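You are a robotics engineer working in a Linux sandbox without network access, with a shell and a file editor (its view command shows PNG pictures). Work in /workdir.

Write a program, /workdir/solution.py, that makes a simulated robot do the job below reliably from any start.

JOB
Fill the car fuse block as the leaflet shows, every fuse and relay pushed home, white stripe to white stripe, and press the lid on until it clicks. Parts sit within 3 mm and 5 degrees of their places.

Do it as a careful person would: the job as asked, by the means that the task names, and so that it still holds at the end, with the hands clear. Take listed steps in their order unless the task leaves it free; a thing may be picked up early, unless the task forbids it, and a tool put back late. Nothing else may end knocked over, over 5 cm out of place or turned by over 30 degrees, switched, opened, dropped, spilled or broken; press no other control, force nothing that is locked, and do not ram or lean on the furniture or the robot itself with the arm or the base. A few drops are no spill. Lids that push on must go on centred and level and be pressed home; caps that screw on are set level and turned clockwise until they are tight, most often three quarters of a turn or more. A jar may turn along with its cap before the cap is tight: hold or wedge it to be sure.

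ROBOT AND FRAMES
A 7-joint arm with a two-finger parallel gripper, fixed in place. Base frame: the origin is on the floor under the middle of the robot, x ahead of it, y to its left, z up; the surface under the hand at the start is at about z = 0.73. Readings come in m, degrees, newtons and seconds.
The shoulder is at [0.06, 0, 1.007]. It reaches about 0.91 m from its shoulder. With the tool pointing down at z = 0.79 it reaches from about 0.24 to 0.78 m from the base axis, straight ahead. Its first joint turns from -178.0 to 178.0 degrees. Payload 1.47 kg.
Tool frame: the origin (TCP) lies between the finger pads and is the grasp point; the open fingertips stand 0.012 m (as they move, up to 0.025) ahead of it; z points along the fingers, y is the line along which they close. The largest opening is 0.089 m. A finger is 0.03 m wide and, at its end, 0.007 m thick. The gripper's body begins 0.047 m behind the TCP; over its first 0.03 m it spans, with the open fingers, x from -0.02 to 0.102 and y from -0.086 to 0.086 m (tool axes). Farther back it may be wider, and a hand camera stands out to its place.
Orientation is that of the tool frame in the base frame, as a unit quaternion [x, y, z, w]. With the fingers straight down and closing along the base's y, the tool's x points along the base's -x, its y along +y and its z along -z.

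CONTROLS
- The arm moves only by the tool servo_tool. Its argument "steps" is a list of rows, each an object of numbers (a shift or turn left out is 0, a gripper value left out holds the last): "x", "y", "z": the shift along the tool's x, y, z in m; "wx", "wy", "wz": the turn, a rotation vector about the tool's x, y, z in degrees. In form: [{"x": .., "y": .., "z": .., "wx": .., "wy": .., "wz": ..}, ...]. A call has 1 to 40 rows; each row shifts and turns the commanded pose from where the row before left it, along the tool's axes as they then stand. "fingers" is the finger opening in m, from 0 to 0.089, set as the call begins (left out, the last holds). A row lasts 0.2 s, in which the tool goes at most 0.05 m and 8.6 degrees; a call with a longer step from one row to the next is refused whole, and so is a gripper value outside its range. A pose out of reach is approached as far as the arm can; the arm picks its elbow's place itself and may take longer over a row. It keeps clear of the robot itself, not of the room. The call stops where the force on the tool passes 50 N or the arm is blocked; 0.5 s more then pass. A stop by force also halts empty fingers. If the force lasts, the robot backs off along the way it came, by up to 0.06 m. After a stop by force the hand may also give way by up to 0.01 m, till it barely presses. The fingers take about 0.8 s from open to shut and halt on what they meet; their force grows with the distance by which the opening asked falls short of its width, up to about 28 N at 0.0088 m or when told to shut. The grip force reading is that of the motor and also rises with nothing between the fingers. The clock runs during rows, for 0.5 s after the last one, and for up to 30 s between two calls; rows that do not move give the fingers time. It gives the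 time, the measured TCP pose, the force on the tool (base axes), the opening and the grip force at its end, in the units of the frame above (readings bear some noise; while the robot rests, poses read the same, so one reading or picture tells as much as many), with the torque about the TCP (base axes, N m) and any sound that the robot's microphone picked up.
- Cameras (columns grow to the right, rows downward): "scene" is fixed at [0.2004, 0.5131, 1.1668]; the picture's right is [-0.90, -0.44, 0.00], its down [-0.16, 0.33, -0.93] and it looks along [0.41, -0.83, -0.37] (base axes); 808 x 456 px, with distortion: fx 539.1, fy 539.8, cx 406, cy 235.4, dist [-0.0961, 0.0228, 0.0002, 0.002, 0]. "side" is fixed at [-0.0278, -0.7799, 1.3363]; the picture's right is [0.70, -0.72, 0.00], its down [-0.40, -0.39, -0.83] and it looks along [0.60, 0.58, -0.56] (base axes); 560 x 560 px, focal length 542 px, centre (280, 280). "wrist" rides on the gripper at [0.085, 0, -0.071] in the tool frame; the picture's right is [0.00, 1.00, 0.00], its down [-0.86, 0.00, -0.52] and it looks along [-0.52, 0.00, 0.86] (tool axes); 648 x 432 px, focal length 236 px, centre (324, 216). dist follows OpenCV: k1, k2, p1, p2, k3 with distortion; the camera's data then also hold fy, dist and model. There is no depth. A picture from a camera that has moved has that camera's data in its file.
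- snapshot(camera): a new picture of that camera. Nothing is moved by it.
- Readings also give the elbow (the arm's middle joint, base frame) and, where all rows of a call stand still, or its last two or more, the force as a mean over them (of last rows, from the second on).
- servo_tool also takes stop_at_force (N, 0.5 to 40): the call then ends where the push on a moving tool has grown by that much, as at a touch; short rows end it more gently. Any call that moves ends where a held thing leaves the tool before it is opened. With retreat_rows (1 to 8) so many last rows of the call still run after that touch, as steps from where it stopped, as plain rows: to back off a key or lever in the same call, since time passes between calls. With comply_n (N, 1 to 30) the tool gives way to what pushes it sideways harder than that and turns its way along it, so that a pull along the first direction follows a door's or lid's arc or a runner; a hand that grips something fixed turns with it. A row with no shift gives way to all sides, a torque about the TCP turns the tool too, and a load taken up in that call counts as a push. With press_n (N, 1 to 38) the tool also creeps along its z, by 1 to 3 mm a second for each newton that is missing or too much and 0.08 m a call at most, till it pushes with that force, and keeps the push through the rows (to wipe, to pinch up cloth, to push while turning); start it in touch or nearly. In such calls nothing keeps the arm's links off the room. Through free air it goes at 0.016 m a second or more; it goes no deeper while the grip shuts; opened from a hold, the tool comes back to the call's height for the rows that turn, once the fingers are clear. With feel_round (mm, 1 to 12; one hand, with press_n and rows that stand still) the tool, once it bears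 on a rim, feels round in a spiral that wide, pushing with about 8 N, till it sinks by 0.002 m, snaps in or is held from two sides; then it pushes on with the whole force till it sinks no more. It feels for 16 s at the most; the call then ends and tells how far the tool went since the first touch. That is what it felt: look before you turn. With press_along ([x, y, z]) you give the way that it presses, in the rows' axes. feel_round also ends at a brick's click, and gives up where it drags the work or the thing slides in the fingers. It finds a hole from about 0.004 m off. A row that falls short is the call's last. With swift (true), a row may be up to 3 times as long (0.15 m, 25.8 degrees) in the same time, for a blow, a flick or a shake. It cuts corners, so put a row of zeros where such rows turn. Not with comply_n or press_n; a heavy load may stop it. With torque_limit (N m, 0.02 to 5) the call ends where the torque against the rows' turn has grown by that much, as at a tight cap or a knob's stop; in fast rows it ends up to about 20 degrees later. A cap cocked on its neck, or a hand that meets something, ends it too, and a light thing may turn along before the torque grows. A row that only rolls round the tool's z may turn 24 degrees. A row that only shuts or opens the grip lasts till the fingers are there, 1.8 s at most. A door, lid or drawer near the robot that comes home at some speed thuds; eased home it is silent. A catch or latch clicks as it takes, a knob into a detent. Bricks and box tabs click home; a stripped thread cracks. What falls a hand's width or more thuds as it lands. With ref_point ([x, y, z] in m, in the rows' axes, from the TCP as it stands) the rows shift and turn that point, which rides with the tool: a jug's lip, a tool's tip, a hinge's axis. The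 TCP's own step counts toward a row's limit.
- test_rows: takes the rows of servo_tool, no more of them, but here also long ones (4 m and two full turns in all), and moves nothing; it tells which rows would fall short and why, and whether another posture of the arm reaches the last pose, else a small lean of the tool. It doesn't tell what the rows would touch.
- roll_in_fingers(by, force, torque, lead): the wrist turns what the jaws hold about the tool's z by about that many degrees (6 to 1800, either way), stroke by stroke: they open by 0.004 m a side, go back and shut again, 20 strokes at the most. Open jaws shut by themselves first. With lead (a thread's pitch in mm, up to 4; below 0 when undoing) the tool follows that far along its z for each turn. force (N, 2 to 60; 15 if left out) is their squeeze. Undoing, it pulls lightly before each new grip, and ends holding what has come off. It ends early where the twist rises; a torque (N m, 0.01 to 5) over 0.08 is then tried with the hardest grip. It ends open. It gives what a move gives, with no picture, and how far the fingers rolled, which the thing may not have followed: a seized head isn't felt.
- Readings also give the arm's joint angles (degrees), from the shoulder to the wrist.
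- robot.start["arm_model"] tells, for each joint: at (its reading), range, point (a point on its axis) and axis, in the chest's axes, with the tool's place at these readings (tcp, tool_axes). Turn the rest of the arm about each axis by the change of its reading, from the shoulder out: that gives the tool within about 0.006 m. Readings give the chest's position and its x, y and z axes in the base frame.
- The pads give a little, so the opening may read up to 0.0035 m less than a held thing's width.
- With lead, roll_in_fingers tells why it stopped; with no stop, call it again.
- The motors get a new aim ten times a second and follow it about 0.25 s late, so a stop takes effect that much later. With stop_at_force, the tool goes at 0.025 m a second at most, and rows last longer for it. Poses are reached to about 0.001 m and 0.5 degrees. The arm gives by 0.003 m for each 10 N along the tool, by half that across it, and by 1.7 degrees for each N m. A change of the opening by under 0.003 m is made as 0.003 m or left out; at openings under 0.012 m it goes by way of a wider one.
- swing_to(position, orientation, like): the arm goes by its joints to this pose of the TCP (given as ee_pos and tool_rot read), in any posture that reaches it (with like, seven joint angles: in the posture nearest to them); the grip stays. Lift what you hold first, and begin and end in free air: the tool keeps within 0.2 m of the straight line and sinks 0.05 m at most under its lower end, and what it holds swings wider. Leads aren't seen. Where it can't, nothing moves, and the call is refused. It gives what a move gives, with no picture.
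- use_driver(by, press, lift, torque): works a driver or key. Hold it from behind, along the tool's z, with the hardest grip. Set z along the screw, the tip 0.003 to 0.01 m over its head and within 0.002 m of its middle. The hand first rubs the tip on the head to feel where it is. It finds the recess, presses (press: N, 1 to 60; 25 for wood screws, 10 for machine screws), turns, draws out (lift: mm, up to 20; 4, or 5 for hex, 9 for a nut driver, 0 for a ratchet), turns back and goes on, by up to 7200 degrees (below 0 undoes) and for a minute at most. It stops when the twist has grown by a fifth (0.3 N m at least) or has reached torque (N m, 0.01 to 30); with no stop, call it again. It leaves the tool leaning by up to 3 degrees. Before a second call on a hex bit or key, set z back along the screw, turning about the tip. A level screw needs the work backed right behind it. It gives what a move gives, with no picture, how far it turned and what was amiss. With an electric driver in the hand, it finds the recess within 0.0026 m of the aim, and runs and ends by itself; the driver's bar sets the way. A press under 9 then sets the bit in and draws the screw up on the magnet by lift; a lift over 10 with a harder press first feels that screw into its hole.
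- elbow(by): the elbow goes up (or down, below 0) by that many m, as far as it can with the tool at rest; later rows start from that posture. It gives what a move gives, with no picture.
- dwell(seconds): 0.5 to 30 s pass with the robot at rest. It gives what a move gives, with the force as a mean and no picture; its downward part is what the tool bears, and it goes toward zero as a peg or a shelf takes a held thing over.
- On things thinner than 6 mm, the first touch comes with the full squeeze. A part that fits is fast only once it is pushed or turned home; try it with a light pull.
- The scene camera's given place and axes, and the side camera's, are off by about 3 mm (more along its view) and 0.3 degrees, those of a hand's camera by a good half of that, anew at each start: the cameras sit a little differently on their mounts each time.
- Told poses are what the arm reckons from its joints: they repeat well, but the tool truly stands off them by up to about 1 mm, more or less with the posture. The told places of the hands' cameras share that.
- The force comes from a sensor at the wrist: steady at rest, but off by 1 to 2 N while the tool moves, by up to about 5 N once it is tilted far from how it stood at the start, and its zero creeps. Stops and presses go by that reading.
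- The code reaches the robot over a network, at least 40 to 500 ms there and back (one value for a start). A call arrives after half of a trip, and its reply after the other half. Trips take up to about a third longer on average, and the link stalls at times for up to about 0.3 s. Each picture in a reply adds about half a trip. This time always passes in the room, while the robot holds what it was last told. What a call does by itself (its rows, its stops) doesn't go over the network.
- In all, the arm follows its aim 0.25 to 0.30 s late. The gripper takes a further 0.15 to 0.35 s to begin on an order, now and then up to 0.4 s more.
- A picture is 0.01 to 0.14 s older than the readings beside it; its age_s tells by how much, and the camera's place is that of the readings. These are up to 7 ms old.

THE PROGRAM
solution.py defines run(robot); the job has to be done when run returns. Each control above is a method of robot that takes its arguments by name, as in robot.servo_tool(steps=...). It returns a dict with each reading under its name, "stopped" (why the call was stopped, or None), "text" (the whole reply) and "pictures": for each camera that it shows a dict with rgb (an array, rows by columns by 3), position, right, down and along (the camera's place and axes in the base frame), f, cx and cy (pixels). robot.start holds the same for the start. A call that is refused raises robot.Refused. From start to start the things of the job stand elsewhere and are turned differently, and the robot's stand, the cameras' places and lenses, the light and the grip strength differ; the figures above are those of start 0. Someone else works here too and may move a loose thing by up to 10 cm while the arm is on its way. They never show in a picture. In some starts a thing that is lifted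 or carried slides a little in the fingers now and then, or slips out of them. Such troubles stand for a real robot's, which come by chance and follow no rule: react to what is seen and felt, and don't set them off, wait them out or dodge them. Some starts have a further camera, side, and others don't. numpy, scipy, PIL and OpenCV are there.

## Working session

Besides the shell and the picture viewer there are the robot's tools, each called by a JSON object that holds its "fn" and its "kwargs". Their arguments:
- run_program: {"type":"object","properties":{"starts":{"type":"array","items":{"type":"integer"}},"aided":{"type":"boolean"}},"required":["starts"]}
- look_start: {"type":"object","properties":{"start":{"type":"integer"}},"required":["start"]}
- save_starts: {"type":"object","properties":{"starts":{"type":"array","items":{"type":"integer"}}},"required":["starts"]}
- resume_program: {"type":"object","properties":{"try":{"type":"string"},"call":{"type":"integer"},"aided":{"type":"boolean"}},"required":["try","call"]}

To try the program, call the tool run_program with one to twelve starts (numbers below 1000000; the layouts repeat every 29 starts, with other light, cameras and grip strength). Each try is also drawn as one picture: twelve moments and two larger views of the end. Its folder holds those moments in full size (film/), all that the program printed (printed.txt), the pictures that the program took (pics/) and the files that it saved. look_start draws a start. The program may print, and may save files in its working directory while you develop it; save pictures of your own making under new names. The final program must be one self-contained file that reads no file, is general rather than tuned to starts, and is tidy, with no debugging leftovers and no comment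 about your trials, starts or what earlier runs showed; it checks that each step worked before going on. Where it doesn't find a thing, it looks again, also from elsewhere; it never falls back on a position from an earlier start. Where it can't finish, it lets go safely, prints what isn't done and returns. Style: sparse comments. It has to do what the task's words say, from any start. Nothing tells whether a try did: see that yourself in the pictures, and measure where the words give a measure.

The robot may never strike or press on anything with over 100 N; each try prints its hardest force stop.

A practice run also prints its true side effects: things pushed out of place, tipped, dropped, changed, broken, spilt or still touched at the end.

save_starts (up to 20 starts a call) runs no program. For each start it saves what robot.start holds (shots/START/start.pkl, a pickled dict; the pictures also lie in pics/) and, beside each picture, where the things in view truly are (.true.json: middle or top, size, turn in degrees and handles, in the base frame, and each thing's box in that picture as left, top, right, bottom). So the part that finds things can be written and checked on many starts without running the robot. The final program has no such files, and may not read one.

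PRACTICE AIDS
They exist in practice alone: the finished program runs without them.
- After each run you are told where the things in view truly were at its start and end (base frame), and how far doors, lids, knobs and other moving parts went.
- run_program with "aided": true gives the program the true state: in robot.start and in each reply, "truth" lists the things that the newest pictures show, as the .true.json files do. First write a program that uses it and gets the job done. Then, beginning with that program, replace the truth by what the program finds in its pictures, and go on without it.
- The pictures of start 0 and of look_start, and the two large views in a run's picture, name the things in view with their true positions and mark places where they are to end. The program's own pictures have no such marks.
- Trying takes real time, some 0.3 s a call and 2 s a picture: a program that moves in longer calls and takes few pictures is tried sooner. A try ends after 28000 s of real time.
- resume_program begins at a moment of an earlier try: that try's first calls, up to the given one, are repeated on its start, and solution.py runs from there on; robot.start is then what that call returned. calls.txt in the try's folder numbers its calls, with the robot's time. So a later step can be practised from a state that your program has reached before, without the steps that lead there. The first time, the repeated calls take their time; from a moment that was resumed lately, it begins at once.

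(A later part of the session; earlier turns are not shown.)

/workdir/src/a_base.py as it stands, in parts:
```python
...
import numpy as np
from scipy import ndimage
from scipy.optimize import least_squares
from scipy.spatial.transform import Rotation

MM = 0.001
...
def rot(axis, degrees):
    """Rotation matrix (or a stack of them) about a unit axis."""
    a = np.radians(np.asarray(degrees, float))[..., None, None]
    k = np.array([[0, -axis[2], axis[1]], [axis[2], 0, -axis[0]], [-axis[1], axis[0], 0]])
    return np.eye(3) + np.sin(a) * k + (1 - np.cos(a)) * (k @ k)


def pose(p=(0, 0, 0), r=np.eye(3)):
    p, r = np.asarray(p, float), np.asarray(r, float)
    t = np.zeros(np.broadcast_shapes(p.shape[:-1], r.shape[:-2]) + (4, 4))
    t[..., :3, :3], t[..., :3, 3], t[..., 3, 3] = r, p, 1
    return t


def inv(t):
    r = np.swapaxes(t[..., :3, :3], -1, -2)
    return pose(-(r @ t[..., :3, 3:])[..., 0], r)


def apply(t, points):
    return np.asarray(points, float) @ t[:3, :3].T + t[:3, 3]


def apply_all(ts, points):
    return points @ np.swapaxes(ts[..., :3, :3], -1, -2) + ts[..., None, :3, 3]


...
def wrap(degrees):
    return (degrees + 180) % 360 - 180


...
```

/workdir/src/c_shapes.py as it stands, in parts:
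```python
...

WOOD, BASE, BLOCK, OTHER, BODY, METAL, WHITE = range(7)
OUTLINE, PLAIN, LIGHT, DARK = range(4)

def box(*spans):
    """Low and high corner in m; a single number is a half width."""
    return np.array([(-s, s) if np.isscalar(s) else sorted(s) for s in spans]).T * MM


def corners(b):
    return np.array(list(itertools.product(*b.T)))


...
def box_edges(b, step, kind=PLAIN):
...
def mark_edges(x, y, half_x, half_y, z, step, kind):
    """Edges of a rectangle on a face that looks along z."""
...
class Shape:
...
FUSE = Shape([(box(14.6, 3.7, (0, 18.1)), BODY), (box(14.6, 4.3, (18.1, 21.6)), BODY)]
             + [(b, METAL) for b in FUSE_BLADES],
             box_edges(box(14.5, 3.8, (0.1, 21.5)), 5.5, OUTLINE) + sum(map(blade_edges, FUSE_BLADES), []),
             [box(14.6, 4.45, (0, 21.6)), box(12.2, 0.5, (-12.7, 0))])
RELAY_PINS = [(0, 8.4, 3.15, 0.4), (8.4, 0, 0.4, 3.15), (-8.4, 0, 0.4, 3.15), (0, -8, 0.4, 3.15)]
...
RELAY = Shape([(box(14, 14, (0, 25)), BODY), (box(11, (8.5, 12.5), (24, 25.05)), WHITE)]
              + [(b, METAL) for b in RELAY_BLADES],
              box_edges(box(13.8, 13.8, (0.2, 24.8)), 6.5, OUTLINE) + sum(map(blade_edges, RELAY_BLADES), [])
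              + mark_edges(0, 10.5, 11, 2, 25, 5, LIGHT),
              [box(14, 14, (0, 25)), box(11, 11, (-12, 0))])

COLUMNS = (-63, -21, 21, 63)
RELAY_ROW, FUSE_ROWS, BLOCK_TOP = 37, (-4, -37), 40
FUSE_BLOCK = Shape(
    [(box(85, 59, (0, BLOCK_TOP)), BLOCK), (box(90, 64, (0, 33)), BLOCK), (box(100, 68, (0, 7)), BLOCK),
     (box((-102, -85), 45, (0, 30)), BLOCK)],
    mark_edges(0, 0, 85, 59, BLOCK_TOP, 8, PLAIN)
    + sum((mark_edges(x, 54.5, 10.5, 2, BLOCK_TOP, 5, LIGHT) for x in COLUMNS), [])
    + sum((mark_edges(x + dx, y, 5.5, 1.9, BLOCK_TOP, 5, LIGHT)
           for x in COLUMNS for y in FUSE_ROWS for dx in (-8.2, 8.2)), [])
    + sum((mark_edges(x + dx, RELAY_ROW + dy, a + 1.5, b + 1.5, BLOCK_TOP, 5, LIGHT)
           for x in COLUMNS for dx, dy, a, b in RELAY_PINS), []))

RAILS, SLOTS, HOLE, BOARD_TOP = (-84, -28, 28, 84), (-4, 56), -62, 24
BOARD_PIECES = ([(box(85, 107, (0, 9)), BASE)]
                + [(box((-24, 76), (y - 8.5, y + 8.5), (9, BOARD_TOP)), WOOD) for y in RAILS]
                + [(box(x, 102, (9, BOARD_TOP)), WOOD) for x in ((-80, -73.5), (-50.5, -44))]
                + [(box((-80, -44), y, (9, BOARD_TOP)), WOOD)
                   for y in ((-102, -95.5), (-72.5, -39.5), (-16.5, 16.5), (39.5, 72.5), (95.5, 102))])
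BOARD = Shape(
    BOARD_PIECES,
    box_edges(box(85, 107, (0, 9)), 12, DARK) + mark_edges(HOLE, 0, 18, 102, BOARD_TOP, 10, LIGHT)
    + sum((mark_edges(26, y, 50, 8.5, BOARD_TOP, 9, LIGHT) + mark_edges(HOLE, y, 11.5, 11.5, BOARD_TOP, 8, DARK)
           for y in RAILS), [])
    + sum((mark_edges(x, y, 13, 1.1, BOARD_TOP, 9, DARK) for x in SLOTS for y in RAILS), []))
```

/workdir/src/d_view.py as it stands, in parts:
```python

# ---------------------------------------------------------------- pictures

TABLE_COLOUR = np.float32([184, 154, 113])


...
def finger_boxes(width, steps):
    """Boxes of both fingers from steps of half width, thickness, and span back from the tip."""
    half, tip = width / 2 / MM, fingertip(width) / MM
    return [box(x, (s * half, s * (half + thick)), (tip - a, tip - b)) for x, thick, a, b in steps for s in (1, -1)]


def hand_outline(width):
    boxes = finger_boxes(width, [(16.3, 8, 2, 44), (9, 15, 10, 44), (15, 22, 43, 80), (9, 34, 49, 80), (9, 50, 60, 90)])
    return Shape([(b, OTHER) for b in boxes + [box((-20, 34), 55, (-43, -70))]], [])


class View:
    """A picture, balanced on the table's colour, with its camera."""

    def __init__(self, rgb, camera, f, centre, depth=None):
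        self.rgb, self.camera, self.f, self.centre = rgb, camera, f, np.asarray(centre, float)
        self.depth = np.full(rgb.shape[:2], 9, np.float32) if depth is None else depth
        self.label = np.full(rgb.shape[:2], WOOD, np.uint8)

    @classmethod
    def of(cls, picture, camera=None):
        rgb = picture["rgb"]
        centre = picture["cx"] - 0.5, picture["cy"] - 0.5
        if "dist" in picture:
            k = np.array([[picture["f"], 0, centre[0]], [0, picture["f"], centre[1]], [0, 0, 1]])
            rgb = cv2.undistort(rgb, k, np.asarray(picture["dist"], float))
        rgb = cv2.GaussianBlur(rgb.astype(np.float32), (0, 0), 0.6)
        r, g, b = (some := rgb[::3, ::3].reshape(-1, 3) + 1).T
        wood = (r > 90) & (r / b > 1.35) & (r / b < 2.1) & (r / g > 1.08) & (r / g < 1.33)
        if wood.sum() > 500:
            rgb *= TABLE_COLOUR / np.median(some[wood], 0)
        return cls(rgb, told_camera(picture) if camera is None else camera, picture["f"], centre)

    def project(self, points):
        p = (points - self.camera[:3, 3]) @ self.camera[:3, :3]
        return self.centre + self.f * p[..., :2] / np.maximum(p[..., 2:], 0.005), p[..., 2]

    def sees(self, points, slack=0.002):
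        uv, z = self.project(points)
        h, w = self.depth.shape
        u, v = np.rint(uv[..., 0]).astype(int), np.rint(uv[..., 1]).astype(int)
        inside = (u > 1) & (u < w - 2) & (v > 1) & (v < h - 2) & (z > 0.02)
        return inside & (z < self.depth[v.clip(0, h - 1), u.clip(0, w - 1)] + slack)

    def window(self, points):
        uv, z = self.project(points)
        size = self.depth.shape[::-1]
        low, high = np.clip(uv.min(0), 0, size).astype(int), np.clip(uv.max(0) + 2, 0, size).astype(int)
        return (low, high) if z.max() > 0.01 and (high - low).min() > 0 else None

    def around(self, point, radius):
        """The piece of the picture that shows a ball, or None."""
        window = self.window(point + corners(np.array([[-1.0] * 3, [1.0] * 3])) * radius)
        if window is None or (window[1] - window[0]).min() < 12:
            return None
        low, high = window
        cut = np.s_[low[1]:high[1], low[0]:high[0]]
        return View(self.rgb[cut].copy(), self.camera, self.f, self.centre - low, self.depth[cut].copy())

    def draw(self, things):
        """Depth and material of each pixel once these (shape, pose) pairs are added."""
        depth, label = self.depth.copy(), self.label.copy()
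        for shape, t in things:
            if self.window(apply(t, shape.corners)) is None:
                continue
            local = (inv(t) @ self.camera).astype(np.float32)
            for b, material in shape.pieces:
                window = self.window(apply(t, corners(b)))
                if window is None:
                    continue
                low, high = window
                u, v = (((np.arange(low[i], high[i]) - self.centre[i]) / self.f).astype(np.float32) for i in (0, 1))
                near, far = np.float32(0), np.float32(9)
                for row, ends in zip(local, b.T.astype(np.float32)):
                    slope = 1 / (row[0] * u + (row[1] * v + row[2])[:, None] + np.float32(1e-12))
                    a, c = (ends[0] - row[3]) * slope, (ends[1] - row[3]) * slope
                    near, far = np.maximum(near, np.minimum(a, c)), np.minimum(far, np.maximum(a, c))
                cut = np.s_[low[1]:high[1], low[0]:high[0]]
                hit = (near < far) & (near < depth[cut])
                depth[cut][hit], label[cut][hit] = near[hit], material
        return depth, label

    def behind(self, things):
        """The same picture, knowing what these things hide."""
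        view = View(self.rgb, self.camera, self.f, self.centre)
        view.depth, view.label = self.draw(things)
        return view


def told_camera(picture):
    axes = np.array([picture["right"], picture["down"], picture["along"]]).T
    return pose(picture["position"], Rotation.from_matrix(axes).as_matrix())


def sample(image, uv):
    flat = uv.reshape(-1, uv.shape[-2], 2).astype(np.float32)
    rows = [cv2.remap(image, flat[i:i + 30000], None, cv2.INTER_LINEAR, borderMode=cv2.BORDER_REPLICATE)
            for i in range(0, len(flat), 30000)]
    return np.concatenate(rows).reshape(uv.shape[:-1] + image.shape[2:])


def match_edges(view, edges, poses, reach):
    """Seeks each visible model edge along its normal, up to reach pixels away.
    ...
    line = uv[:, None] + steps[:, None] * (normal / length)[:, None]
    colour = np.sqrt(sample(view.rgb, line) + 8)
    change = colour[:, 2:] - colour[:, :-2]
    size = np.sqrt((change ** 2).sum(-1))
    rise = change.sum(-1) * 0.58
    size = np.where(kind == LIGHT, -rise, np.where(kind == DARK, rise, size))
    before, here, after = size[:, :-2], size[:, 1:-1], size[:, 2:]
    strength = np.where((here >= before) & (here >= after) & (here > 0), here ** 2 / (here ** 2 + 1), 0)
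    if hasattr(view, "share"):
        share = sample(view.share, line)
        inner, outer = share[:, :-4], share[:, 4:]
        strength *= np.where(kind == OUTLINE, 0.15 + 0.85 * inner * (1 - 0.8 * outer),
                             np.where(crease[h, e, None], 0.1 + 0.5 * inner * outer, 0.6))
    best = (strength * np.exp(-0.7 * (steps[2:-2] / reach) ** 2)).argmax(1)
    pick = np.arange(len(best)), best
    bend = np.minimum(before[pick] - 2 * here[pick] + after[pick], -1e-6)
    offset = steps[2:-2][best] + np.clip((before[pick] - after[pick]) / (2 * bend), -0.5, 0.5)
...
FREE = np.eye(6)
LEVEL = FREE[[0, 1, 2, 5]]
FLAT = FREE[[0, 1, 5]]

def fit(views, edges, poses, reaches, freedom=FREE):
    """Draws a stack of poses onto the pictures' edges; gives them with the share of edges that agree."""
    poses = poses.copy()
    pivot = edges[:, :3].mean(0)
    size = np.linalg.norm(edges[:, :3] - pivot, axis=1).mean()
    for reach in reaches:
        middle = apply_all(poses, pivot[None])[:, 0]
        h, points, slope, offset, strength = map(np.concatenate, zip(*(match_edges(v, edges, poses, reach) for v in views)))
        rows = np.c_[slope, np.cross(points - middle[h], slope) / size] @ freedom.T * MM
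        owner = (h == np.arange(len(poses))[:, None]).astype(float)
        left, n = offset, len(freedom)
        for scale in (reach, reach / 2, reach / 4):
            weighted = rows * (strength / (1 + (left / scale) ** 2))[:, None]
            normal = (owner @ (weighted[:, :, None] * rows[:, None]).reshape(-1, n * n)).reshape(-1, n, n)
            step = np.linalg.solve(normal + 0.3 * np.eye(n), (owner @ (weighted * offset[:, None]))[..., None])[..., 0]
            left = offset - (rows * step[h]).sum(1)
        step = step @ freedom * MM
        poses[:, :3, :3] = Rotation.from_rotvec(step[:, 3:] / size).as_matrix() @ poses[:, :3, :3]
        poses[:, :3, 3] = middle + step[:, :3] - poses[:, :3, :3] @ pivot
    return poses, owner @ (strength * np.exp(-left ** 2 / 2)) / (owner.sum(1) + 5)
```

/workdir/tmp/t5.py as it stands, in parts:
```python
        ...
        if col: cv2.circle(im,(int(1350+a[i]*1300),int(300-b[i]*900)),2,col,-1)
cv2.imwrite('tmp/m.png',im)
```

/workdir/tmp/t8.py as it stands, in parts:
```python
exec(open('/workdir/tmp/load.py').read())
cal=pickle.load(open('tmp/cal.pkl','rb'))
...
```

```bash
cd /workdir && python3 - <<'E'
import re
c=open('src/c_shapes.py').read()
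head='''

# ---------------------------------------------------------------- colours

(TABLE, RAIL, BASE, BLOCK, TINT, HANDLE, METAL, WHITE,
 GREY, BLACK, PURPLE, GREEN, RED, YELLOW, ORANGE, BLUE, OTHER, BODY) = range(18)
NAMES = dict(zip(range(GREY, OTHER), "grey black purple green red yellow orange blue".split()))
COLOURS = np.float32([
    (184, 154, 113), (205, 166, 109), (70, 75, 76), (64, 62, 63), (122, 110, 86), (127, 128, 124), (150, 142, 130),
    (228, 222, 216), (155, 152, 153), (46, 44, 44), (110, 68, 137), (44, 146, 61), (197, 35, 28), (227, 185, 16),
    (228, 113, 18), (38, 90, 184)])
GLOSS = (12, 12, 22, 35, 10, 25, 130, 20, 30, 22, 30, 50, 50, 50, 50, 50)
CELLS = (80, 60, 27)


def colour_cell(rgb):
    r, g, b = np.moveaxis(np.log(rgb + 12), -1, 0)
    axes = (np.arcsinh((r - g - 0.08) / 0.15) / 0.08 + 38, np.arcsinh((b - g + 0.1) / 0.25) / 0.09 + 36,
            (r + g + b - 7.5) / 0.36)
    return np.ravel_multi_index([a.astype(int) for a in axes], CELLS, "clip").astype(np.int32)


def colour_odds(n=80000):
    """How likely each colour cell is for each material, under shade, warm bounce light, glare and grain."""
    rng = np.random.default_rng(0)
    odds = []
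    for material, (colour, gloss) in enumerate(zip(COLOURS, GLOSS)):
        shaded = rng.random((n, 1)) < (0.1 if material in (TINT, HANDLE) else 0.4)
        light = np.where(shaded, rng.uniform(0.15 if material in (RAIL, BASE) else 0.35, 1, (n, 1)),
                         rng.normal(1, 0.12, (n, 1)))
        warm = 1 + rng.random((n, 1)) * (1.1 - light).clip(material == METAL, 1) * [0.25, 0, -0.35]
        glare = rng.exponential(gloss, (n, 1)) * (rng.random((n, 1)) < 0.5) * [1.03, 1, 0.98]
        rgb = np.hypot(colour * light * warm, glare).clip(0, 252) * rng.normal(1, [0.012, 0.005, 0.025], (n, 3))
        cells = colour_cell((rgb + rng.normal(0, 1.2, (n, 3))).clip(0))
        odds.append(ndimage.gaussian_filter(np.bincount(cells, minlength=np.prod(CELLS)).reshape(CELLS) / n, 0.8))
    stray = ndimage.gaussian_filter(np.mean(odds, 0), 3) + 1e-6
    odds = [each + 0.1 * ndimage.gaussian_filter(each, (3, 3, 1.5)) + 0.02 * stray for each in odds]
    return np.float32(odds + [stray]).reshape(OTHER + 1, -1)


ODDS = colour_odds()
EVIDENCE = np.log(ODDS / (ODDS + ODDS[OTHER]))
'''
c=head+c
c=c.replace("WOOD, BASE, BLOCK, OTHER, BODY, METAL, WHITE = range(7)\n","").replace("WOOD","RAIL")
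a=c.index("COLUMNS = (");b=c.index("RAILS, SLOTS")
c=c[:a]+'''COLUMNS = (-63, -21, 21, 63)
RELAY_ROW, FUSE_ROWS, BLOCK_TOP, LEDGE = 36.9, (-4.1, -37.2), 40, 33
FUSE_BLOCK = Shape(
    [(box(85, 59, (0, BLOCK_TOP)), BLOCK), (box(89, 63, (0, LEDGE)), BLOCK), (box(100, 68, (0, 4)), OTHER),
     (box((-99, -85), (-8, 43), (0, 27)), OTHER)]
    + [(box((x - 10, x + 10), (52.5, 56.5), (39, 40.05)), WHITE) for x in COLUMNS],
    mark_edges(0, 0, 85, 59, BLOCK_TOP, 8, PLAIN)
    + sum((mark_edges(x, 54.5, 10.2, 2.1, BLOCK_TOP, 3, LIGHT) for x in COLUMNS), [])
    + sum((mark_edges(x + dx, y, 5.6, 2.1, BLOCK_TOP, 5, LIGHT)
           for x in COLUMNS for y in FUSE_ROWS for dx in (-8.2, 8.2)), [])
    + sum((mark_edges(x + dx, RELAY_ROW + dy, a + 1.6, b + 1.6, BLOCK_TOP, 5, LIGHT)
           for x in COLUMNS for dx, dy, a, b in RELAY_PINS), []),
    [box(89, 63, (0, BLOCK_TOP)), box(100, 68, (0, 6)), box((-100, -85), (-8, 43), (0, 27))])

LID_TOP, HANDLE_TOP = 38, 56
LID = Shape([(box(89.5, 63.5, (0, LID_TOP)), TINT), (box(25, 6, (LID_TOP, HANDLE_TOP)), HANDLE)],
            box_edges(box(89.5, 63.5, (0, LID_TOP)), 8, DARK) + mark_edges(0, 0, 25, 6, HANDLE_TOP, 2.5, PLAIN))

'''+c[b:]
c=c.replace("HOLE, y, 11.5, 11.5","HOLE, y, 11.6, 11.6").replace("x, y, 13, 1.1","x, y, 12.6, 1.1")
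c+='''

class Thing:
    def __init__(self, shape, at, colour=OTHER):
        self.shape, self.pose, self.colour = shape, at, colour

    @property
    def middle(self):
        return apply(self.pose, self.shape.middle)

    def moved(self, to):
        return Thing(self.shape, to, self.colour)
'''
open('src/c_shapes.py','w').write(c)

d=open('src/d_view.py').read()
d=d.replace("TABLE_COLOUR = np.float32([184, 154, 113])\n",'''CAMERA_AXES = rot(Y, -31.16) @ rot(Z, 90)
MOUNT = pose([0.085, 0, -0.071], CAMERA_AXES)
TOLD_MOUNT = pose([0.08654, -0.00098, -0.07104], CAMERA_AXES)
WIDE = 0.0889
''')
a=d.index("def hand_outline");b=d.index("    def project")
d=d[:a]+'''def hand_outline(width):
    boxes = finger_boxes(width, [(16.6, -0.4, 8.3, 1, 41), (9, 0, 15, 9, 44), (13, 5, 23, 38, 80), (9, 9, 34, 48, 80),
                                 (9, 9, 50, 58, 90)])
    return Shape([(b, OTHER) for b in boxes + [box((-20, 30), 55, (-47, -70))]], [])


def told_camera(picture):
    axes = np.array([picture["right"], picture["down"], picture["along"]]).T
    return pose(picture["position"], Rotation.from_matrix(axes).as_matrix())


class Eye:
    """The wrist camera, balanced on the table's colour and placed by how it sees the open fingers."""

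    def __init__(self, pictures):
        some = np.vstack([p["rgb"][:380:3, ::3].reshape(-1, 3) for p in pictures]) + 0.5
        r, g, b = some.T
        wood = (r > 90) & (r / b > 1.35) & (r / b < 2.1) & (r / g > 1.08) & (r / g < 1.35)
        self.gain = np.float32(COLOURS[TABLE] / np.median(some[wood], 0) if wood.any() else 1)
        pads = finger_boxes(WIDE, [(16, 0, 7.5, 1.6, 33)])
        edges = np.array([row for b in pads for row in box_edges(b, 2, DARK) if row[2] > b[0, 2] + 1e-4])
        shifts = pose(np.array(list(itertools.product((0, -2, 2), repeat=3))) * MM)
        shifts, score = fit([self.view(p, MOUNT) for p in pictures], edges, shifts, (4, 3, 2, 1.5, 1.5), SHIFT)
        self.mount = inv(shifts[np.argmax(score - 20 * np.linalg.norm(shifts[:, :3, 3], axis=1))]) @ MOUNT

    def view(self, picture, camera):
        rgb = cv2.GaussianBlur(picture["rgb"] * self.gain, (0, 0), 0.6)
        return View(rgb, colour_cell(rgb), camera, picture["f"], np.array([picture["cx"], picture["cy"]]) - 0.5,
                    np.full(rgb.shape[:2], 9, np.float32), np.full(rgb.shape[:2], TABLE, np.uint8))

    def develop(self, picture, width):
        tool = told_camera(picture) @ inv(TOLD_MOUNT)
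        return self.view(picture, tool @ self.mount).behind([Thing(hand_outline(width), tool)])


class View:
    """A picture with its camera, and the depth and material of the known things in it."""

    def __init__(self, rgb, cell, camera, f, centre, depth, label):
        self.rgb, self.cell, self.camera, self.f, self.centre = rgb, cell, camera, f, centre
        self.depth, self.label, self.share = depth, label, None

'''+d[b:]
d=d.replace('''steps of half width, thickness, and span back''','''steps of half width, span outward, and span back''').replace("(s * half, s * (half + thick)), (tip - a, tip - b)) for x, thick, a, b in","(s * (half + c), s * (half + d)), (tip - a, tip - b)) for x, c, d, a, b in")
d=d.replace("return View(self.rgb[cut].copy(), self.camera, self.f, self.centre - low, self.depth[cut].copy())","return View(self.rgb[cut].copy(), self.cell[cut], self.camera, self.f, self.centre - low,\n                    self.depth[cut], self.label[cut])")
a=d.index("    def draw");b=d.index("                window = self.window(apply(t, corners(b)))")
d=d[:a]+'''    def behind(self, things):
        """The same picture with these things drawn into its depth and material."""
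        depth, label = self.depth.copy(), self.label.copy()
        for thing in things:
            t = thing.pose
            if self.window(apply(t, thing.shape.corners)) is None:
                continue
            local = (inv(t) @ self.camera).astype(np.float32)
            for b, material in thing.shape.pieces:
'''+d[b:]
a=d.index("near[hit], material");b=d.index("def sample")
d=d[:a]+'''near[hit], thing.colour if material == BODY else material
        return View(self.rgb, self.cell, self.camera, self.f, self.centre, depth, label)

    def seeking(self, colour):
        """Notes for each pixel how far this colour explains it better than what is known to be there."""
        rivals = [m for m in (TABLE, RAIL, OTHER, *NAMES) if m != colour and {m, colour} != {BLACK, BLOCK}]
        odds = ODDS[colour][self.cell]
        self.share = odds / (odds + ODDS[self.label, self.cell] + 0.3 * ODDS[rivals].sum(0)[self.cell])
        return self


'''+d[b:]
d=d.replace('if hasattr(view, "share"):','if view.share is not None:')
d=d.replace("LEVEL = FREE[[0, 1, 2, 5]]","SHIFT = FREE[:3]\nLEVEL = FREE[[0, 1, 2, 5]]")
a=d.index("def fit(")
d=d[:a]+'''def fit(views, edges, poses, reaches, freedom=FREE, hold=0.0):
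    """Draws a stack of poses onto the pictures' edges; gives them with the share of edges that agree."""
    poses, n = poses.copy(), len(freedom)
    pivot = edges[:, :3].mean(0)
    size = np.linalg.norm(edges[:, :3] - pivot, axis=1).mean()
    gone = np.zeros((len(poses), n))
    for reach in reaches:
        middle = apply_all(poses, pivot[None])[:, 0]
        found = zip(*(match_edges(view, edges, poses, reach) for view in views))
        h, points, slope, offset, strength = map(np.concatenate, found)
        rows = np.c_[slope, np.cross(points - middle[h], slope) / size] @ freedom.T * MM
        owner = sparse.csr_matrix((np.ones(len(h)), (h, np.arange(len(h)))), (len(poses), len(h)))
        left = offset
        for scale in (reach, reach / 2, reach / 4):
            weighted = rows * (strength / (1 + (left / scale) ** 2))[:, None]
            normal = (owner @ (weighted[:, :, None] * rows[:, None]).reshape(-1, n * n)).reshape(-1, n, n)
            pull = owner @ (weighted * offset[:, None]) - hold * gone
            step = np.linalg.solve(normal + (0.3 + hold) * np.eye(n), pull[..., None])[..., 0]
            left = offset - (rows * step[h]).sum(1)
        gone += step
        step = step @ freedom * MM
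        poses[:, :3, :3] = Rotation.from_rotvec(step[:, 3:] / size).as_matrix() @ poses[:, :3, :3]
        poses[:, :3, 3] = middle + step[:, :3] - poses[:, :3, :3] @ pivot
    return poses, owner @ (strength * np.exp(-left ** 2 / 2)) / (owner @ np.ones(len(h)) + 5)
'''
open('src/d_view.py','w').write(d)
s=open('src/a_base.py').read().replace("from scipy import ndimage\nfrom scipy.optimize import least_squares\n","from scipy import ndimage, sparse\n"); open('src/a_base.py','w').write(s)
E
cat > src/e_find.py <<'E'


# ---------------------------------------------------------------- finding things

def lattice(centre, radius, step, heights):
    """Points (heights, y, x, 3) on a level grid."""
    side = np.arange(-round(radius / step), round(radius / step) + 1) * step
    z, y, x = np.meshgrid(heights, centre[1] + side, centre[0] + side, indexing="ij")
    return np.stack([x, y, z], -1)


def vote(views, colour, points, doubt):
    """How well the pictures that see each point agree on a colour there."""
    total, count = 0, doubt
    for view in views:
        seen = view.sees(points)
        total = total + seen * sample(view.seeking(colour).share, view.project(points)[0])
        count = count + seen
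    return np.float32(total / count)


def seen_part(views, shape, poses):
    points = apply_all(poses, shape.edges[::3, :3])
    return np.max([view.sees(points) for view in views], 0).mean(-1)


def find_large(views, shape, centre, radius, table):
    """The best level pose of the block, board or lid, and how well its edges agree."""
    step, half = 0.005, 30
    plan = np.full((2 * half + 1,) * 2, TABLE)
    cells = lattice((0, 0), half * step, step, [0])[0, ..., :2]
    heights = {}
    for b, material in sorted(shape.pieces, key=lambda piece: piece[0][1, 2]):
        if material not in (OTHER, WHITE):
            plan[((cells >= b[0, :2]) & (cells <= b[1, :2])).all(-1)], heights[material] = material, b[1, 2]
    near = ndimage.binary_dilation(plan != TABLE, iterations=6)
    stamp = np.float32(np.dstack([(plan == m) / (plan == m).sum() - 0.7 * (near & (plan != m)) / (near & (plan != m)).sum()
                                  for m in heights]))
    grid = lattice(centre, radius + half * step, step, [table])[0]
    maps = np.dstack([vote(views, m, grid + z * Z, 0.1) for m, z in heights.items()])
    yaws = np.arange(0, 360, 6)
    turned = (cv2.warpAffine(stamp, cv2.getRotationMatrix2D((half, half), -float(yaw), 1), plan.shape) for yaw in yaws)
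    match = np.array([cv2.matchTemplate(maps, each, cv2.TM_CCORR) for each in turned])
    peaks = np.argwhere(match == ndimage.maximum_filter(match, 7, mode="wrap"))
    peaks = peaks[np.argsort(-match[tuple(peaks.T)])[:6]]
    poses = np.array([pose(grid[i + half, j + half], rot(Z, yaws[k])) @ pose([x, y, 0])
                      for k, i, j in peaks for x, y in itertools.product((-0.008, 0, 0.008), repeat=2)])
    poses, score = fit(views, shape.edges[::2], poses, (7, 5, 4, 3, 2), FLAT)
    score *= np.sqrt(seen_part(views, shape, poses) * np.repeat(match[tuple(peaks.T)] / (match.max() + 1e-9), 9).clip(0))
    best, score = fit(views, shape.edges, poses[[score.argmax()]], (3, 2, 1.5, 1.5), FLAT)
    return Thing(shape, best[0]), score[0] * seen_part(views, shape, best)[0]


CUBE_TURNS = Rotation.create_group("O").as_matrix().round()
ALIKE = {FUSE: [np.eye(3), rot(X, 180), rot(Y, 90), rot(Y, -90)], RELAY: CUBE_TURNS}
SPREAD = {FUSE: [rot(Z, a) @ rot(X, b) @ rot(Y, c) for b, step in ((90, 360), (55, 60), (25, 45))
                 for a in range(0, 360, step) for c in range(0, 180, 30)]
          + [rot(Z, a) @ rot(Y, c) for a in range(0, 180, 30) for c in range(0, 180, 45)],
          RELAY: [rot(Z, a) @ rot(X, b) for b, end in ((0, 90), (30, 360)) for a in range(0, end, 15 + b)]}


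def shape_of(colour):
    return RELAY if colour <= PURPLE else FUSE


def close_ups(views, point, colour, others):
    near = [t for t in others if np.linalg.norm(t.middle - point) < (0.25 if t.colour == OTHER else 0.11)]
    return [cut.behind(near).seeking(colour) for view in views if (cut := view.around(point, 0.034))]


def compare(cuts, part):
    """How much better the pictures are explained with the part, and how much of it has its colour."""
    gain, agree, area = 0, 0, 20
    for cut in cuts:
        drawn = cut.behind([part])
        own = drawn.depth < cut.depth
        cell, label, before = cut.cell[own], drawn.label[own], cut.label[own]
        gain += (EVIDENCE[label, cell] - EVIDENCE[before, cell]).sum()
        agree += (EVIDENCE[part.colour, cell[label == part.colour]] > -1.3).sum()
        area += (label == part.colour).sum()
    return gain, agree / area


def fit_part(views, point, colour, others):
    """The best pose of a fuse or relay near a point, in any attitude, and a mark for it."""
    shape, cuts = shape_of(colour), close_ups(views, point, colour, others)
    if not cuts:
        return None, 0
    about = pose(shape.middle)
    outline = shape.edges[shape.edges[:, 15] == OUTLINE]
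    poses, score = fit(cuts, outline, pose(point, SPREAD[shape]) @ inv(about), (9, 7, 5, 4, 3, 2, 2))
    best = max(poses[np.argsort(-score)[:8]], key=lambda t: compare(cuts, Thing(shape, t, colour))[0])
    poses, score = fit(cuts, shape.edges, best @ about @ pose(r=ALIKE[shape]) @ inv(about), (4, 3, 2, 2, 1.5, 1.5))
    gain, agree = np.array([compare(cuts, Thing(shape, t, colour)) for t in poses]).T
    i = np.argmax(gain / np.abs(gain).max().clip(1) + score)
    return Thing(shape, poses[i], colour), score[i] * agree[i] * (gain[i] > 0)


def find_parts(views, wanted, known, centre, radius, table):
    """Seeks parts of the wanted colours among what the known things leave unexplained."""
    grid = lattice(centre, radius, 0.005, table + np.arange(0.003, 0.08, 0.005))
    drawn = [view.behind(known) for view in views]
    seen = np.array([view.sees(grid) for view in drawn])
    pixels = [np.float32(view.project(grid)[0]) for view in drawn]
    found = []
    for colour in sorted(set(wanted), reverse=True):
        shares = (view.behind(found).seeking(colour).share for view in drawn)
        votes = sum(sample(share, uv) * each for share, uv, each in zip(shares, pixels, seen)) / (seen.sum(0) + 1)
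        votes = ndimage.gaussian_filter(votes, 0.8 if shape_of(colour) is FUSE else 1.4, mode="nearest")
        for _ in range(wanted.count(colour) + 2):
            point = grid[np.unravel_index(votes.argmax(), votes.shape)]
            if votes.max() < 0.25 or sum(part.colour == colour for part in found) == wanted.count(colour):
                break
            part, mark = fit_part(views, point, colour, known + found)
            if part: part.mark=mark; part.vote=votes.max() #DEV
            votes[np.linalg.norm(grid - point, axis=-1) < 0.022] = 0
            if mark > 0.2 and all(np.linalg.norm(part.middle - t.middle) > (0.012 if t.colour == colour else 0.006)
                                  for t in known + found):
                found.append(part)
    return found
E
cat > tmp/load.py <<'E'
import glob,pickle,sys,time
sys.path.insert(0,'/workdir/tmp')
for _f in sorted(glob.glob('/workdir/src/*.py')): exec(compile(open(_f).read(),_f,'exec'))
np.set_printoptions(precision=2,suppress=True,linewidth=220)
SETS=sorted(int(f.split('/s')[-1][:-4]) for f in glob.glob('/workdir/data/s*.pkl'))
def data(s): return pickle.load(open(f'/workdir/data/s{s}.pkl','rb'))
def load(s):
    o=data(s); eye=Eye([o['start']['pictures']['wrist'],o['high0'],o['high1']])
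    return o,eye,{n:eye.develop(o[n],WIDE) for n in o if n!='start'}
def wires(v,things,k=3,gamma=1,col=(255,255,0)):
    out=cv2.resize(np.clip(255*(np.clip(v.rgb[...,::-1],0,255)/255)**gamma,0,255).astype(np.uint8),None,fx=k,fy=k,interpolation=cv2.INTER_CUBIC)
    for th in things:
      for b,m in th.shape.pieces:
        t=th.pose; c=v.project(apply(t,corners(b)))[0]; eye=apply(inv(t),v.camera[:3,3]); C=corners(b)
        for i in range(8):
            for ax,j in enumerate((4,2,1)):
                if i&j: continue
                vis=any((eye[a]>b[1,a] and C[i,a]==b[1,a]) or (eye[a]<b[0,a] and C[i,a]==b[0,a]) for a in range(3) if a!=ax)
                if vis: cv2.line(out,tuple(np.rint((c[i]+.5)*k-.5).astype(int)),tuple(np.rint((c[i|j]+.5)*k-.5).astype(int)),(0,0,255) if m==WHITE else (255,0,255) if m==METAL else col,1)
    return out
def tile(I,n,size=None,name='tmp/m.png'):
    if size: I=[cv2.resize(i,None,fx=min(size[0]/i.shape[1],size[1]/i.shape[0]),fy=min(size[0]/i.shape[1],size[1]/i.shape[0]),interpolation=cv2.INTER_AREA) for i in I]
    h=max(i.shape[0] for i in I); w=max(i.shape[1] for i in I)
    out=np.zeros((h*-(-len(I)//n),w*n,3),np.uint8)
    for j,i in enumerate(I): out[j//n*h:j//n*h+i.shape[0],j%n*w:j%n*w+i.shape[1]]=i
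    cv2.imwrite('/workdir/'+name,out)
def truths(o):
    L=[]
    for n in o:
        for t in (o[n]['truth'] or []):
            if not any(u['name']==t['name'] and np.linalg.norm(np.subtract(u['centre'],t['centre']))<.008 for u in L): L.append(t)
    return L
def bboxc(th):
    c=th.shape.corners; return apply(th.pose,(c.min(0)+c.max(0))/2)
def tilt(t): return np.degrees(np.arccos(np.clip(t[2,2],-1,1)))
def yaw(t): return np.degrees(np.arctan2(t[1,0],t[0,0]))
E
cat > tmp/t9.py <<'E'
t0=__import__('time').time()
exec(open('/workdir/tmp/load.py').read())
print(time.time()-t0)
cal=pickle.load(open('tmp/cal.pkl','rb')); out={}
for s in SETS:
    o,eye,V=load(s); tr={t['name']:t for t in truths(o)}
    line=f"{s:2d} {(apply(eye.mount@inv(cal[s][0]),[0,0,.02])-[0,0,.02])*1000}"; t0=time.time(); out[s]=[]
    for sh,n,cl in((FUSE_BLOCK,'car fuse block','bloc'),(BOARD,'fuse and relay board','ring'),(LID,'fuse block lid','lid')):
        th,sc=find_large([V['high0'],V['high1']],sh,tr['car fuse block']['centre'],.5,.73)
        th2,sc2=find_large([V[k] for k in V if k.startswith(cl)][:2],sh,th.middle,.1,.73); out[s].append(th2.pose)
        for t_,s_ in((th,sc),(th2,sc2)):
            dy=wrap(yaw(t_.pose)-tr[n]['yaw']); dy=wrap(2*dy)/2 if sh is LID else dy
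            line+=' %.2f %.1f %.1f,'%(s_,1000*np.linalg.norm(t_.pose[:2,3]-tr[n]['centre'][:2]),dy)
        line+='|'
    print(line,'%.1fs'%(time.time()-t0))
pickle.dump(out,open('tmp/big.pkl','wb'))
E
python3 tmp/t9.py
```

```text
0.5542116165161133
 0 [-1.84  0.04  0.34] 0.40 3.3 -0.4, 0.31 1.6 -0.4,| 0.42 3.0 0.0, 0.37 1.6 0.2,| 0.27 5.3 0.1, 0.19 3.0 0.0,| 1.4s
 1 [-0.2   0.01 -0.07] 0.43 0.5 0.4, 0.48 1.1 0.5,| 0.46 1.8 0.0, 0.45 2.2 0.1,| 0.33 0.8 0.6, 0.29 2.5 0.3,| 1.4s
 2 [-0.04  0.14  0.14] 0.40 1.0 0.1, 0.50 0.7 0.2,| 0.48 2.0 0.1, 0.48 0.8 0.1,| 0.22 2.9 0.6, 0.32 1.1 0.1,| 1.3s
 3 [-0.36 -0.16 -0.3 ] 0.40 1.5 0.0, 0.46 1.1 -0.0,| 0.44 1.1 -0.1, 0.41 0.7 -0.0,| 0.28 1.4 0.6, 0.30 0.8 0.4,| 1.3s
 4 [ 0.55  0.08 -0.12] 0.43 1.5 0.2, 0.45 1.5 0.2,| 0.45 1.8 0.0, 0.46 1.1 0.1,| 0.29 0.9 0.5, 0.33 1.1 0.4,| 1.4s
 5 [-0.05 -0.14 -0.08] 0.40 1.7 -0.5, 0.49 0.8 -0.4,| 0.50 1.5 0.0, 0.46 0.2 0.0,| 0.28 1.6 0.2, 0.32 0.8 0.2,| 1.6s
 8 [-0.34  0.05 -0.32] 0.42 0.3 0.0, 0.46 0.4 -0.1,| 0.44 0.4 0.1, 0.45 0.4 0.1,| 0.33 0.7 -0.2, 0.34 0.7 -0.1,| 1.5s
 9 [-1.85 -0.   -0.24] 0.42 1.1 0.1, 0.30 1.3 0.1,| 0.41 1.3 -0.1, 0.34 1.8 -0.2,| 0.23 2.7 -0.1, 0.23 1.8 -0.2,| 1.5s
10 [0.41 0.14 0.37] 0.37 1.2 -0.2, 0.43 0.5 -0.2,| 0.42 0.7 0.1, 0.41 1.0 0.1,| 0.24 2.1 0.7, 0.27 0.3 -0.2,| 1.6s
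11 [-1.85  0.01  0.04] 0.39 1.9 0.2, 0.29 2.7 0.2,| 0.42 1.1 0.1, 0.32 1.6 0.0,| 0.31 2.5 0.4, 0.21 1.5 0.7,| 1.6s
12 [-2.14 -0.06  0.42] 0.35 1.9 0.7, 0.25 1.2 0.7,| 0.37 3.6 0.4, 0.35 1.4 0.3,| 0.24 4.0 0.3, 0.15 1.9 0.3,| 1.5s
13 [ 0.08 -0.03 -1.04] 0.43 1.4 -0.3, 0.42 0.9 -0.3,| 0.46 1.2 0.2, 0.46 0.7 0.1,| 0.37 3.0 -0.3, 0.37 0.9 -0.2,| 1.5s
16 [-0.01 -0.25  0.9 ] 0.42 0.7 -0.1, 0.41 0.5 0.0,| 0.45 1.9 0.1, 0.41 2.5 0.1,| 0.26 1.6 0.2, 0.25 0.7 -0.1,| 1.5s
18 [ 0.23 -0.25  0.23] 0.41 1.3 0.4, 0.48 1.1 0.5,| 0.43 1.7 0.0, 0.40 1.4 -0.0,| 0.31 2.2 0.0, 0.31 1.2 -0.1,| 1.6s
20 [-0.   -0.18 -0.  ] 0.41 1.7 -0.5, 0.50 1.3 -0.5,| 0.42 1.0 -0.1, 0.40 0.7 -0.0,| 0.26 1.8 -0.1, 0.28 0.9 -0.4,| 1.6s
21 [-0.04  0.19  0.23] 0.42 1.3 0.1, 0.51 0.9 0.1,| 0.44 2.7 0.0, 0.44 0.6 -0.1,| 0.27 1.7 -0.2, 0.30 1.0 -0.3,| 1.6s
22 [-1.51  0.2  -0.34] 0.41 2.1 -0.3, 0.34 0.4 -0.3,| 0.44 2.5 0.2, 0.37 1.3 0.1,| 0.29 2.1 -0.2, 0.26 1.9 0.1,| 1.5s
23 [-1.62 -0.01  0.2 ] 0.40 2.2 0.0, 0.32 2.2 -0.0,| 0.45 1.6 -0.2, 0.41 0.8 -0.2,| 0.29 3.1 0.1, 0.22 1.4 0.2,| 1.5s
```

```bash
cd /workdir && cat > tmp/t3.py <<'E'
exec(open('/workdir/tmp/load.py').read())
cal=pickle.load(open('tmp/cal.pkl','rb'))
from collections import defaultdict
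G=defaultdict(list)
for b in finger_boxes(WIDE,[(16,0,7.5,2.7,33)]):
    for r in box_edges(b,2,DARK):
        if r[2]>b[0,2]+1e-4: G[tuple((r[:3]*(1-abs(r[3:6]))*1000).round(1).tolist())].append(r)
R=defaultdict(list)
for s in SETS:
    o=data(s); e=Eye.__new__(Eye); e.gain=np.float32(1)
    V=[e.view(o[n],cal[s][0]) for n in ('high0','high1','lid0','lid1')]
    for k,E in G.items():
        m=[match_edges(v,np.array(E),np.eye(4)[None],4) for v in V]
        if len(m[0][0]): R[k].append([np.median(np.concatenate([x[3] for x in m])),*m[0][2].mean(0)*MM])
for k,r in R.items(): print(k,np.mean(r,0),np.std(r,0)[0].round(2))
E
python3 tmp/t3.py
```

```text
(-0.0, 44.4, 9.4) [ 1.3   0.   -2.02  1.11] 0.44
(16.0, 0.0, 9.4) [-0.11  1.74  0.    1.49] 0.46
(-16.0, 44.4, -0.0) [-1.49 -0.9  -2.06  0.  ] 0.32
(16.0, 52.0, -0.0) [-1.36  1.64  2.19  0.  ] 0.48
(-0.0, -44.4, 9.4) [1.3  0.   2.01 1.13] 0.46
(-16.0, -44.4, -0.0) [-1.7  -0.91  2.05  0.  ] 0.36
(16.0, -52.0, -0.0) [-0.96  1.66 -2.18  0.  ] 0.59
```

```bash
cd /workdir && sed -i 's/\[(16, 0, 7.5, 1.6, 33)\]/[(14.65, 0.2, 8, 1.2, 33)]/; s/(16.6, -0.4, 8.3, 1, 41)/(15.5, -0.4, 8.6, 0.5, 41)/' src/d_view.py && python3 tmp/t9.py | cut -c1-110
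cat > tmp/t10.py <<'E'
exec(open('/workdir/tmp/load.py').read())
big=pickle.load(open('tmp/big.pkl','rb')); out={}
WANT=[GREY,BLACK,BLACK,PURPLE,GREEN,RED,YELLOW,ORANGE,YELLOW,ORANGE,BLUE,GREEN]
for s in map(int,sys.argv[1:] or SETS):
    o,eye,V=load(s); tr=[t for t in truths(o) if 'maxi' in t['name'] or 'cube' in t['name']]
    R=[V[k] for k in V if k[0]=='r']; known=[Thing(sh,t) for sh,t in zip((FUSE_BLOCK,BOARD,LID),big[s])]
    known[1].pose=fit(R,BOARD.edges,known[1].pose[None],(3,2,1.5),FLAT)[0][0]
    t0=time.time(); F=find_parts(R,WANT,known,known[1].middle,.22,.73); t0=time.time()-t0
    out[s]=([k.pose for k in known],[(p.colour,p.pose) for p in F]); E=[]; bad=''
    for t in tr:
        c=[p for p in F if NAMES[p.colour]==t['name'].split()[0]]
        p=min(c,key=lambda p:np.linalg.norm(bboxc(p)-t['centre']),default=None)
        if p is None: bad+=f"\n   missing {t['name']} {t['centre']} {t['tilt']}"; continue
        e=np.linalg.norm(bboxc(p)-t['centre'])*1000; dt=tilt(p.pose)-t['tilt']; E.append((e,abs(dt),p.mark,p.vote))
        if e>2.5 or abs(dt)>5: bad+=f"\n   {t['name']} {t['centre']} tilt {t['tilt']} err {e:.1f} dtilt {dt:.0f} mark {p.mark:.2f} vote {p.vote:.2f}"
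    print(s,len(F),'%.1fs'%t0,np.median(E,0),np.min(E,0)[2:],bad)
if len(sys.argv)<2: pickle.dump(out,open('tmp/scenes.pkl','wb'))
E
python3 tmp/t10.py
```

```text
0.606806755065918
 0 [-0.15  0.03  0.41] 0.40 1.6 -0.4, 0.46 0.4 -0.5,| 0.43 1.7 0.0, 0.45 0.6 0.1,| 0.28 3.6 0.1, 0.27 1.6 -0.1
 1 [ 0.13  0.08 -0.14] 0.43 0.4 0.4, 0.50 1.1 0.5,| 0.46 1.6 0.0, 0.45 2.1 0.1,| 0.33 0.3 0.6, 0.31 2.3 0.3,| 
 2 [0.12 0.08 0.05] 0.40 1.1 0.1, 0.50 0.7 0.2,| 0.48 2.1 0.1, 0.48 0.7 0.1,| 0.23 2.7 0.6, 0.33 1.0 0.1,| 1.6
 3 [ 0.06 -0.12 -0.38] 0.40 1.8 0.0, 0.51 1.1 -0.0,| 0.44 1.0 -0.1, 0.41 0.6 -0.0,| 0.28 1.6 0.6, 0.31 0.8 0.4
 4 [ 0.1   0.23 -0.25] 0.43 1.9 0.2, 0.45 1.6 0.2,| 0.45 2.2 0.0, 0.47 0.9 0.1,| 0.29 1.3 0.5, 0.32 1.4 0.4,| 
 5 [ 0.21 -0.11 -0.16] 0.40 1.6 -0.5, 0.48 0.8 -0.4,| 0.50 1.5 0.0, 0.47 0.1 0.0,| 0.28 1.5 0.2, 0.33 0.6 0.2,
 8 [ 0.04 -0.03 -0.39] 0.42 0.3 -0.0, 0.49 0.4 0.0,| 0.44 0.5 0.1, 0.45 0.6 0.1,| 0.33 1.1 -0.2, 0.36 0.7 -0.1
 9 [-0.05 -0.   -0.19] 0.41 0.4 0.1, 0.48 0.7 0.0,| 0.42 1.4 -0.1, 0.46 0.4 -0.1,| 0.24 0.6 -0.1, 0.30 0.3 -0.
10 [-0.04 -0.07  0.17] 0.37 1.0 -0.2, 0.46 0.6 -0.1,| 0.42 1.2 0.1, 0.43 0.5 0.1,| 0.24 2.6 0.7, 0.26 0.8 -0.2
11 [-0.07  0.01  0.09] 0.39 1.7 0.2, 0.48 1.0 0.3,| 0.42 0.5 0.1, 0.40 0.3 0.1,| 0.32 2.2 0.4, 0.31 0.7 0.5,| 
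12 [-0.33 -0.07  0.5 ] 0.35 0.7 0.7, 0.42 0.6 0.9,| 0.37 2.1 0.3, 0.43 0.2 0.3,| 0.24 2.5 0.3, 0.22 0.7 0.3,| 
13 [ 0.35 -0.05 -1.13] 0.43 1.6 -0.3, 0.41 0.9 -0.3,| 0.46 1.4 0.2, 0.46 0.7 0.1,| 0.37 3.3 -0.3, 0.36 1.1 -0.
16 [-0.3   0.05  0.36] 0.42 0.2 -0.1, 0.49 0.5 -0.1,| 0.45 1.7 0.1, 0.46 1.8 0.1,| 0.26 1.2 0.1, 0.25 0.6 -0.2
18 [ 0.09 -0.24  0.16] 0.41 1.3 0.4, 0.49 1.1 0.5,| 0.43 1.8 0.0, 0.40 1.3 -0.0,| 0.31 2.3 0.0, 0.31 1.4 -0.1,
20 [ 0.02 -0.01 -0.1 ] 0.41 1.6 -0.5, 0.48 1.2 -0.5,| 0.42 1.0 -0.1, 0.40 0.8 -0.0,| 0.27 1.7 -0.1, 0.28 0.9 -
21 [0.05 0.23 0.15] 0.42 1.4 0.1, 0.50 0.9 0.1,| 0.44 2.7 0.0, 0.44 0.6 -0.1,| 0.27 1.8 -0.2, 0.30 1.0 -0.3,| 
22 [ 0.08  0.2  -0.3 ] 0.41 1.0 -0.3, 0.49 1.0 -0.2,| 0.44 1.1 0.2, 0.44 0.5 0.2,| 0.29 0.7 -0.2, 0.32 0.7 0.0
23 [0.01 0.03 0.25] 0.40 1.3 0.0, 0.46 0.7 -0.1,| 0.45 0.7 -0.2, 0.44 0.3 -0.2,| 0.30 1.0 0.1, 0.29 0.3 0.2,| 
0 12 3.3s [0.83 0.41 0.39 0.76] [0.21 0.59] 
1 12 3.7s [1.53 0.43 0.42 0.75] [0.32 0.68] 
2 11 3.7s [1.08 0.29 0.44 0.79] [0.24 0.64] 
   black cube relay [0.432, 0.431, 0.744] tilt 90 err 141.5 dtilt -0 mark 0.24 vote 0.64
3 11 3.7s [1.13 0.75 0.43 0.75] [0.29 0.6 ] 
   black cube relay [0.482, 0.566, 0.761] tilt 0 err 150.9 dtilt 91 mark 0.31 vote 0.63
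4 12 3.2s [1.   1.15 0.41 0.77] [0.2  0.63] 
5 12 3.2s [0.68 0.56 0.46 0.77] [0.3  0.63] 
8 12 3.3s [1.04 0.21 0.44 0.74] [0.29 0.64] 
9 12 3.2s [0.65 0.6  0.44 0.75] [0.21 0.62] 
10 12 3.2s [0.81 0.69 0.37 0.78] [0.21 0.65] 
11 11 3.7s [0.82 0.98 0.39 0.75] [0.2  0.53] 
   black cube relay [0.691, 0.11, 0.761] tilt 0 err 137.6 dtilt 91 mark 0.20 vote 0.53
12 12 3.3s [0.79 1.17 0.35 0.78] [0.22 0.6 ] 
13 11 3.5s [0.81 0.54 0.48 0.79] [0.24 0.62] 
   black cube relay [0.56, -0.102, 0.748] tilt 82 err 217.7 dtilt 9 mark 0.24 vote 0.62
16 12 3.4s [1.48 0.42 0.43 0.77] [0.27 0.69] 
18 11 3.9s [1.15 0.51 0.4  0.76] [0.27 0.58] 
   black cube relay [0.04, 0.523, 0.761] tilt 0 err 116.0 dtilt 90 mark 0.27 vote 0.58
20 11 3.9s [0.61 1.36 0.43 0.79] [0.29 0.67] 
   black cube relay [0.691, 0.06, 0.761] tilt 0 err 209.8 dtilt 91 mark 0.29 vote 0.67
21 12 3.1s [1.31 0.49 0.44 0.76] [0.27 0.65] 
22 11 3.6s [0.58 0.7  0.43 0.78] [0.32 0.66] 
   black cube relay [0.691, 0.06, 0.761] tilt 0 err 158.0 dtilt 91 mark 0.32 vote 0.66
23 11 3.6s [1.16 0.42 0.42 0.79] [0.24 0.51] 
   black cube relay [0.025, 0.559, 0.744] tilt 90 err 104.3 dtilt 90 mark 0.24 vote 0.51
```

```bash
cd /workdir && cat > tmp/t11.py <<'E'
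exec(open('/workdir/tmp/load.py').read())
sc=pickle.load(open('tmp/scenes.pkl','rb'))
WANT=[GREY,BLACK,BLACK,PURPLE,GREEN,RED,YELLOW,ORANGE,YELLOW,ORANGE,BLUE,GREEN]+list(NAMES)
fp=fit_part; L=[]
def fit_part(views,point,colour,others):
    p,m=fp(views,point,colour,others)
    cuts=close_ups(views,point,colour,others); g,a=compare(cuts,p); s_=fit(cuts,p.shape.edges,p.pose[None],(1.5,))[1][0]
    area=sum((c.behind([p]).depth<c.depth).sum() for c in cuts)
    for c in cuts: c.share=None
    s2=fit(cuts,p.shape.edges,p.pose[None],(1.5,))[1][0]
    t=min([t for t in tr if t['name'].startswith(NAMES[colour])],key=lambda t:np.linalg.norm(bboxc(p)-t['centre'])); e=np.linalg.norm(bboxc(p)-t['centre'])
    ok=e<.003 and abs(tilt(p.pose)-t['tilt'])<6
    L.append((ok,colour,s,e*1000,s_,s2,a,g/(area+1),area)); return p,float(ok)
for s in SETS:
    o,eye,V=load(s); tr=truths(o)
    R=[V[k] for k in V if k[0]=='r']; known=[Thing(sh,t) for sh,t in zip((FUSE_BLOCK,BOARD,LID),sc[s][0])]
    find_parts(R,WANT,known,known[1].middle,.25,.73)
L=np.array(L)
for c in NAMES:
    t=L[(L[:,1]==c)&(L[:,0]==1)]; f=L[(L[:,1]==c)&(L[:,0]==0)]
    print(NAMES[c],len(t),'min',t[:,4:].min(0),'med',np.median(t[:,4:],0),'false',len(f),f[:,4:].max(0) if len(f) else '')
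f=L[L[:,0]==0]; print(f[np.argsort(-f[:,4]*f[:,6])[:10]])
E
python3 tmp/t11.py
```

```text
grey 22 min [   0.27    0.46    0.92   -0.01 3206.  ] med [   0.38    0.6     0.97    3.33 8951.5 ] false 50 [    0.22     0.5      1.       3.68 15663.  ]
black 41 min [   0.21    0.49    0.64   -0.06 1540.  ] med [   0.3     0.61    0.78    2.28 8993.  ] false 49 [    0.24     0.44     0.98     3.74 12645.  ]
purple 30 min [   0.28    0.53    0.88   -0.08 1334.  ] med [   0.39    0.61    0.94    3.38 8832.5 ] false 42 [    0.21     0.45     0.93    -0.11 11420.  ]
green 45 min [   0.24    0.49    0.83   -0.02 1553.  ] med [   0.45    0.67    0.94    3.44 5247.  ] false 45 [   0.28    0.52    0.94    3.37 6075.  ]
red 23 min [   0.3     0.57    0.88    0.   2108.  ] med [   0.44    0.66    0.94    3.3  5331.  ] false 44 [   0.35    0.71    0.95    2.45 4899.  ]
yellow 46 min [  0.28   0.56   0.74   0.   186.  ] med [   0.46    0.69    0.97    3.3  4981.  ] false 44 [   0.25    0.53    0.98    0.75 4965.  ]
orange 48 min [  0.28   0.55   0.81  -0.01 871.  ] med [   0.46    0.67    0.97    3.27 4858.  ] false 42 [   0.26    0.56    0.96    0.31 6173.  ]
blue 27 min [  0.31   0.54   0.86   0.   716.  ] med [   0.45    0.7     0.93    3.36 5131.  ] false 40 [   0.34    0.57    0.95    3.63 5602.  ]
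[[   0.     12.      0.    159.18    0.35    0.44    0.86    2.45  887.  ]
 [   0.     12.     16.      1.17    0.33    0.71    0.93    0.02 4452.  ]
 [   0.     15.     10.    439.36    0.34    0.52    0.88    3.63  258.  ]
 [   0.     12.     13.    349.1     0.34    0.38    0.85    1.97  944.  ]
 [   0.     15.      1.    336.3     0.33    0.43    0.78    2.95  635.  ]
 [   0.     12.     22.    215.46    0.3     0.36    0.86    0.95  762.  ]
 [   0.     12.      5.    218.12    0.32    0.44    0.8     1.55 1345.  ]
 [   0.     13.     23.      1.17    0.25    0.53    0.97    0.02 3006.  ]
 [   0.     11.     12.    338.7     0.28    0.37    0.88    3.37  609.  ]
 [   0.     14.      2.      1.42    0.26    0.56    0.91   -0.19 2708.  ]]
```

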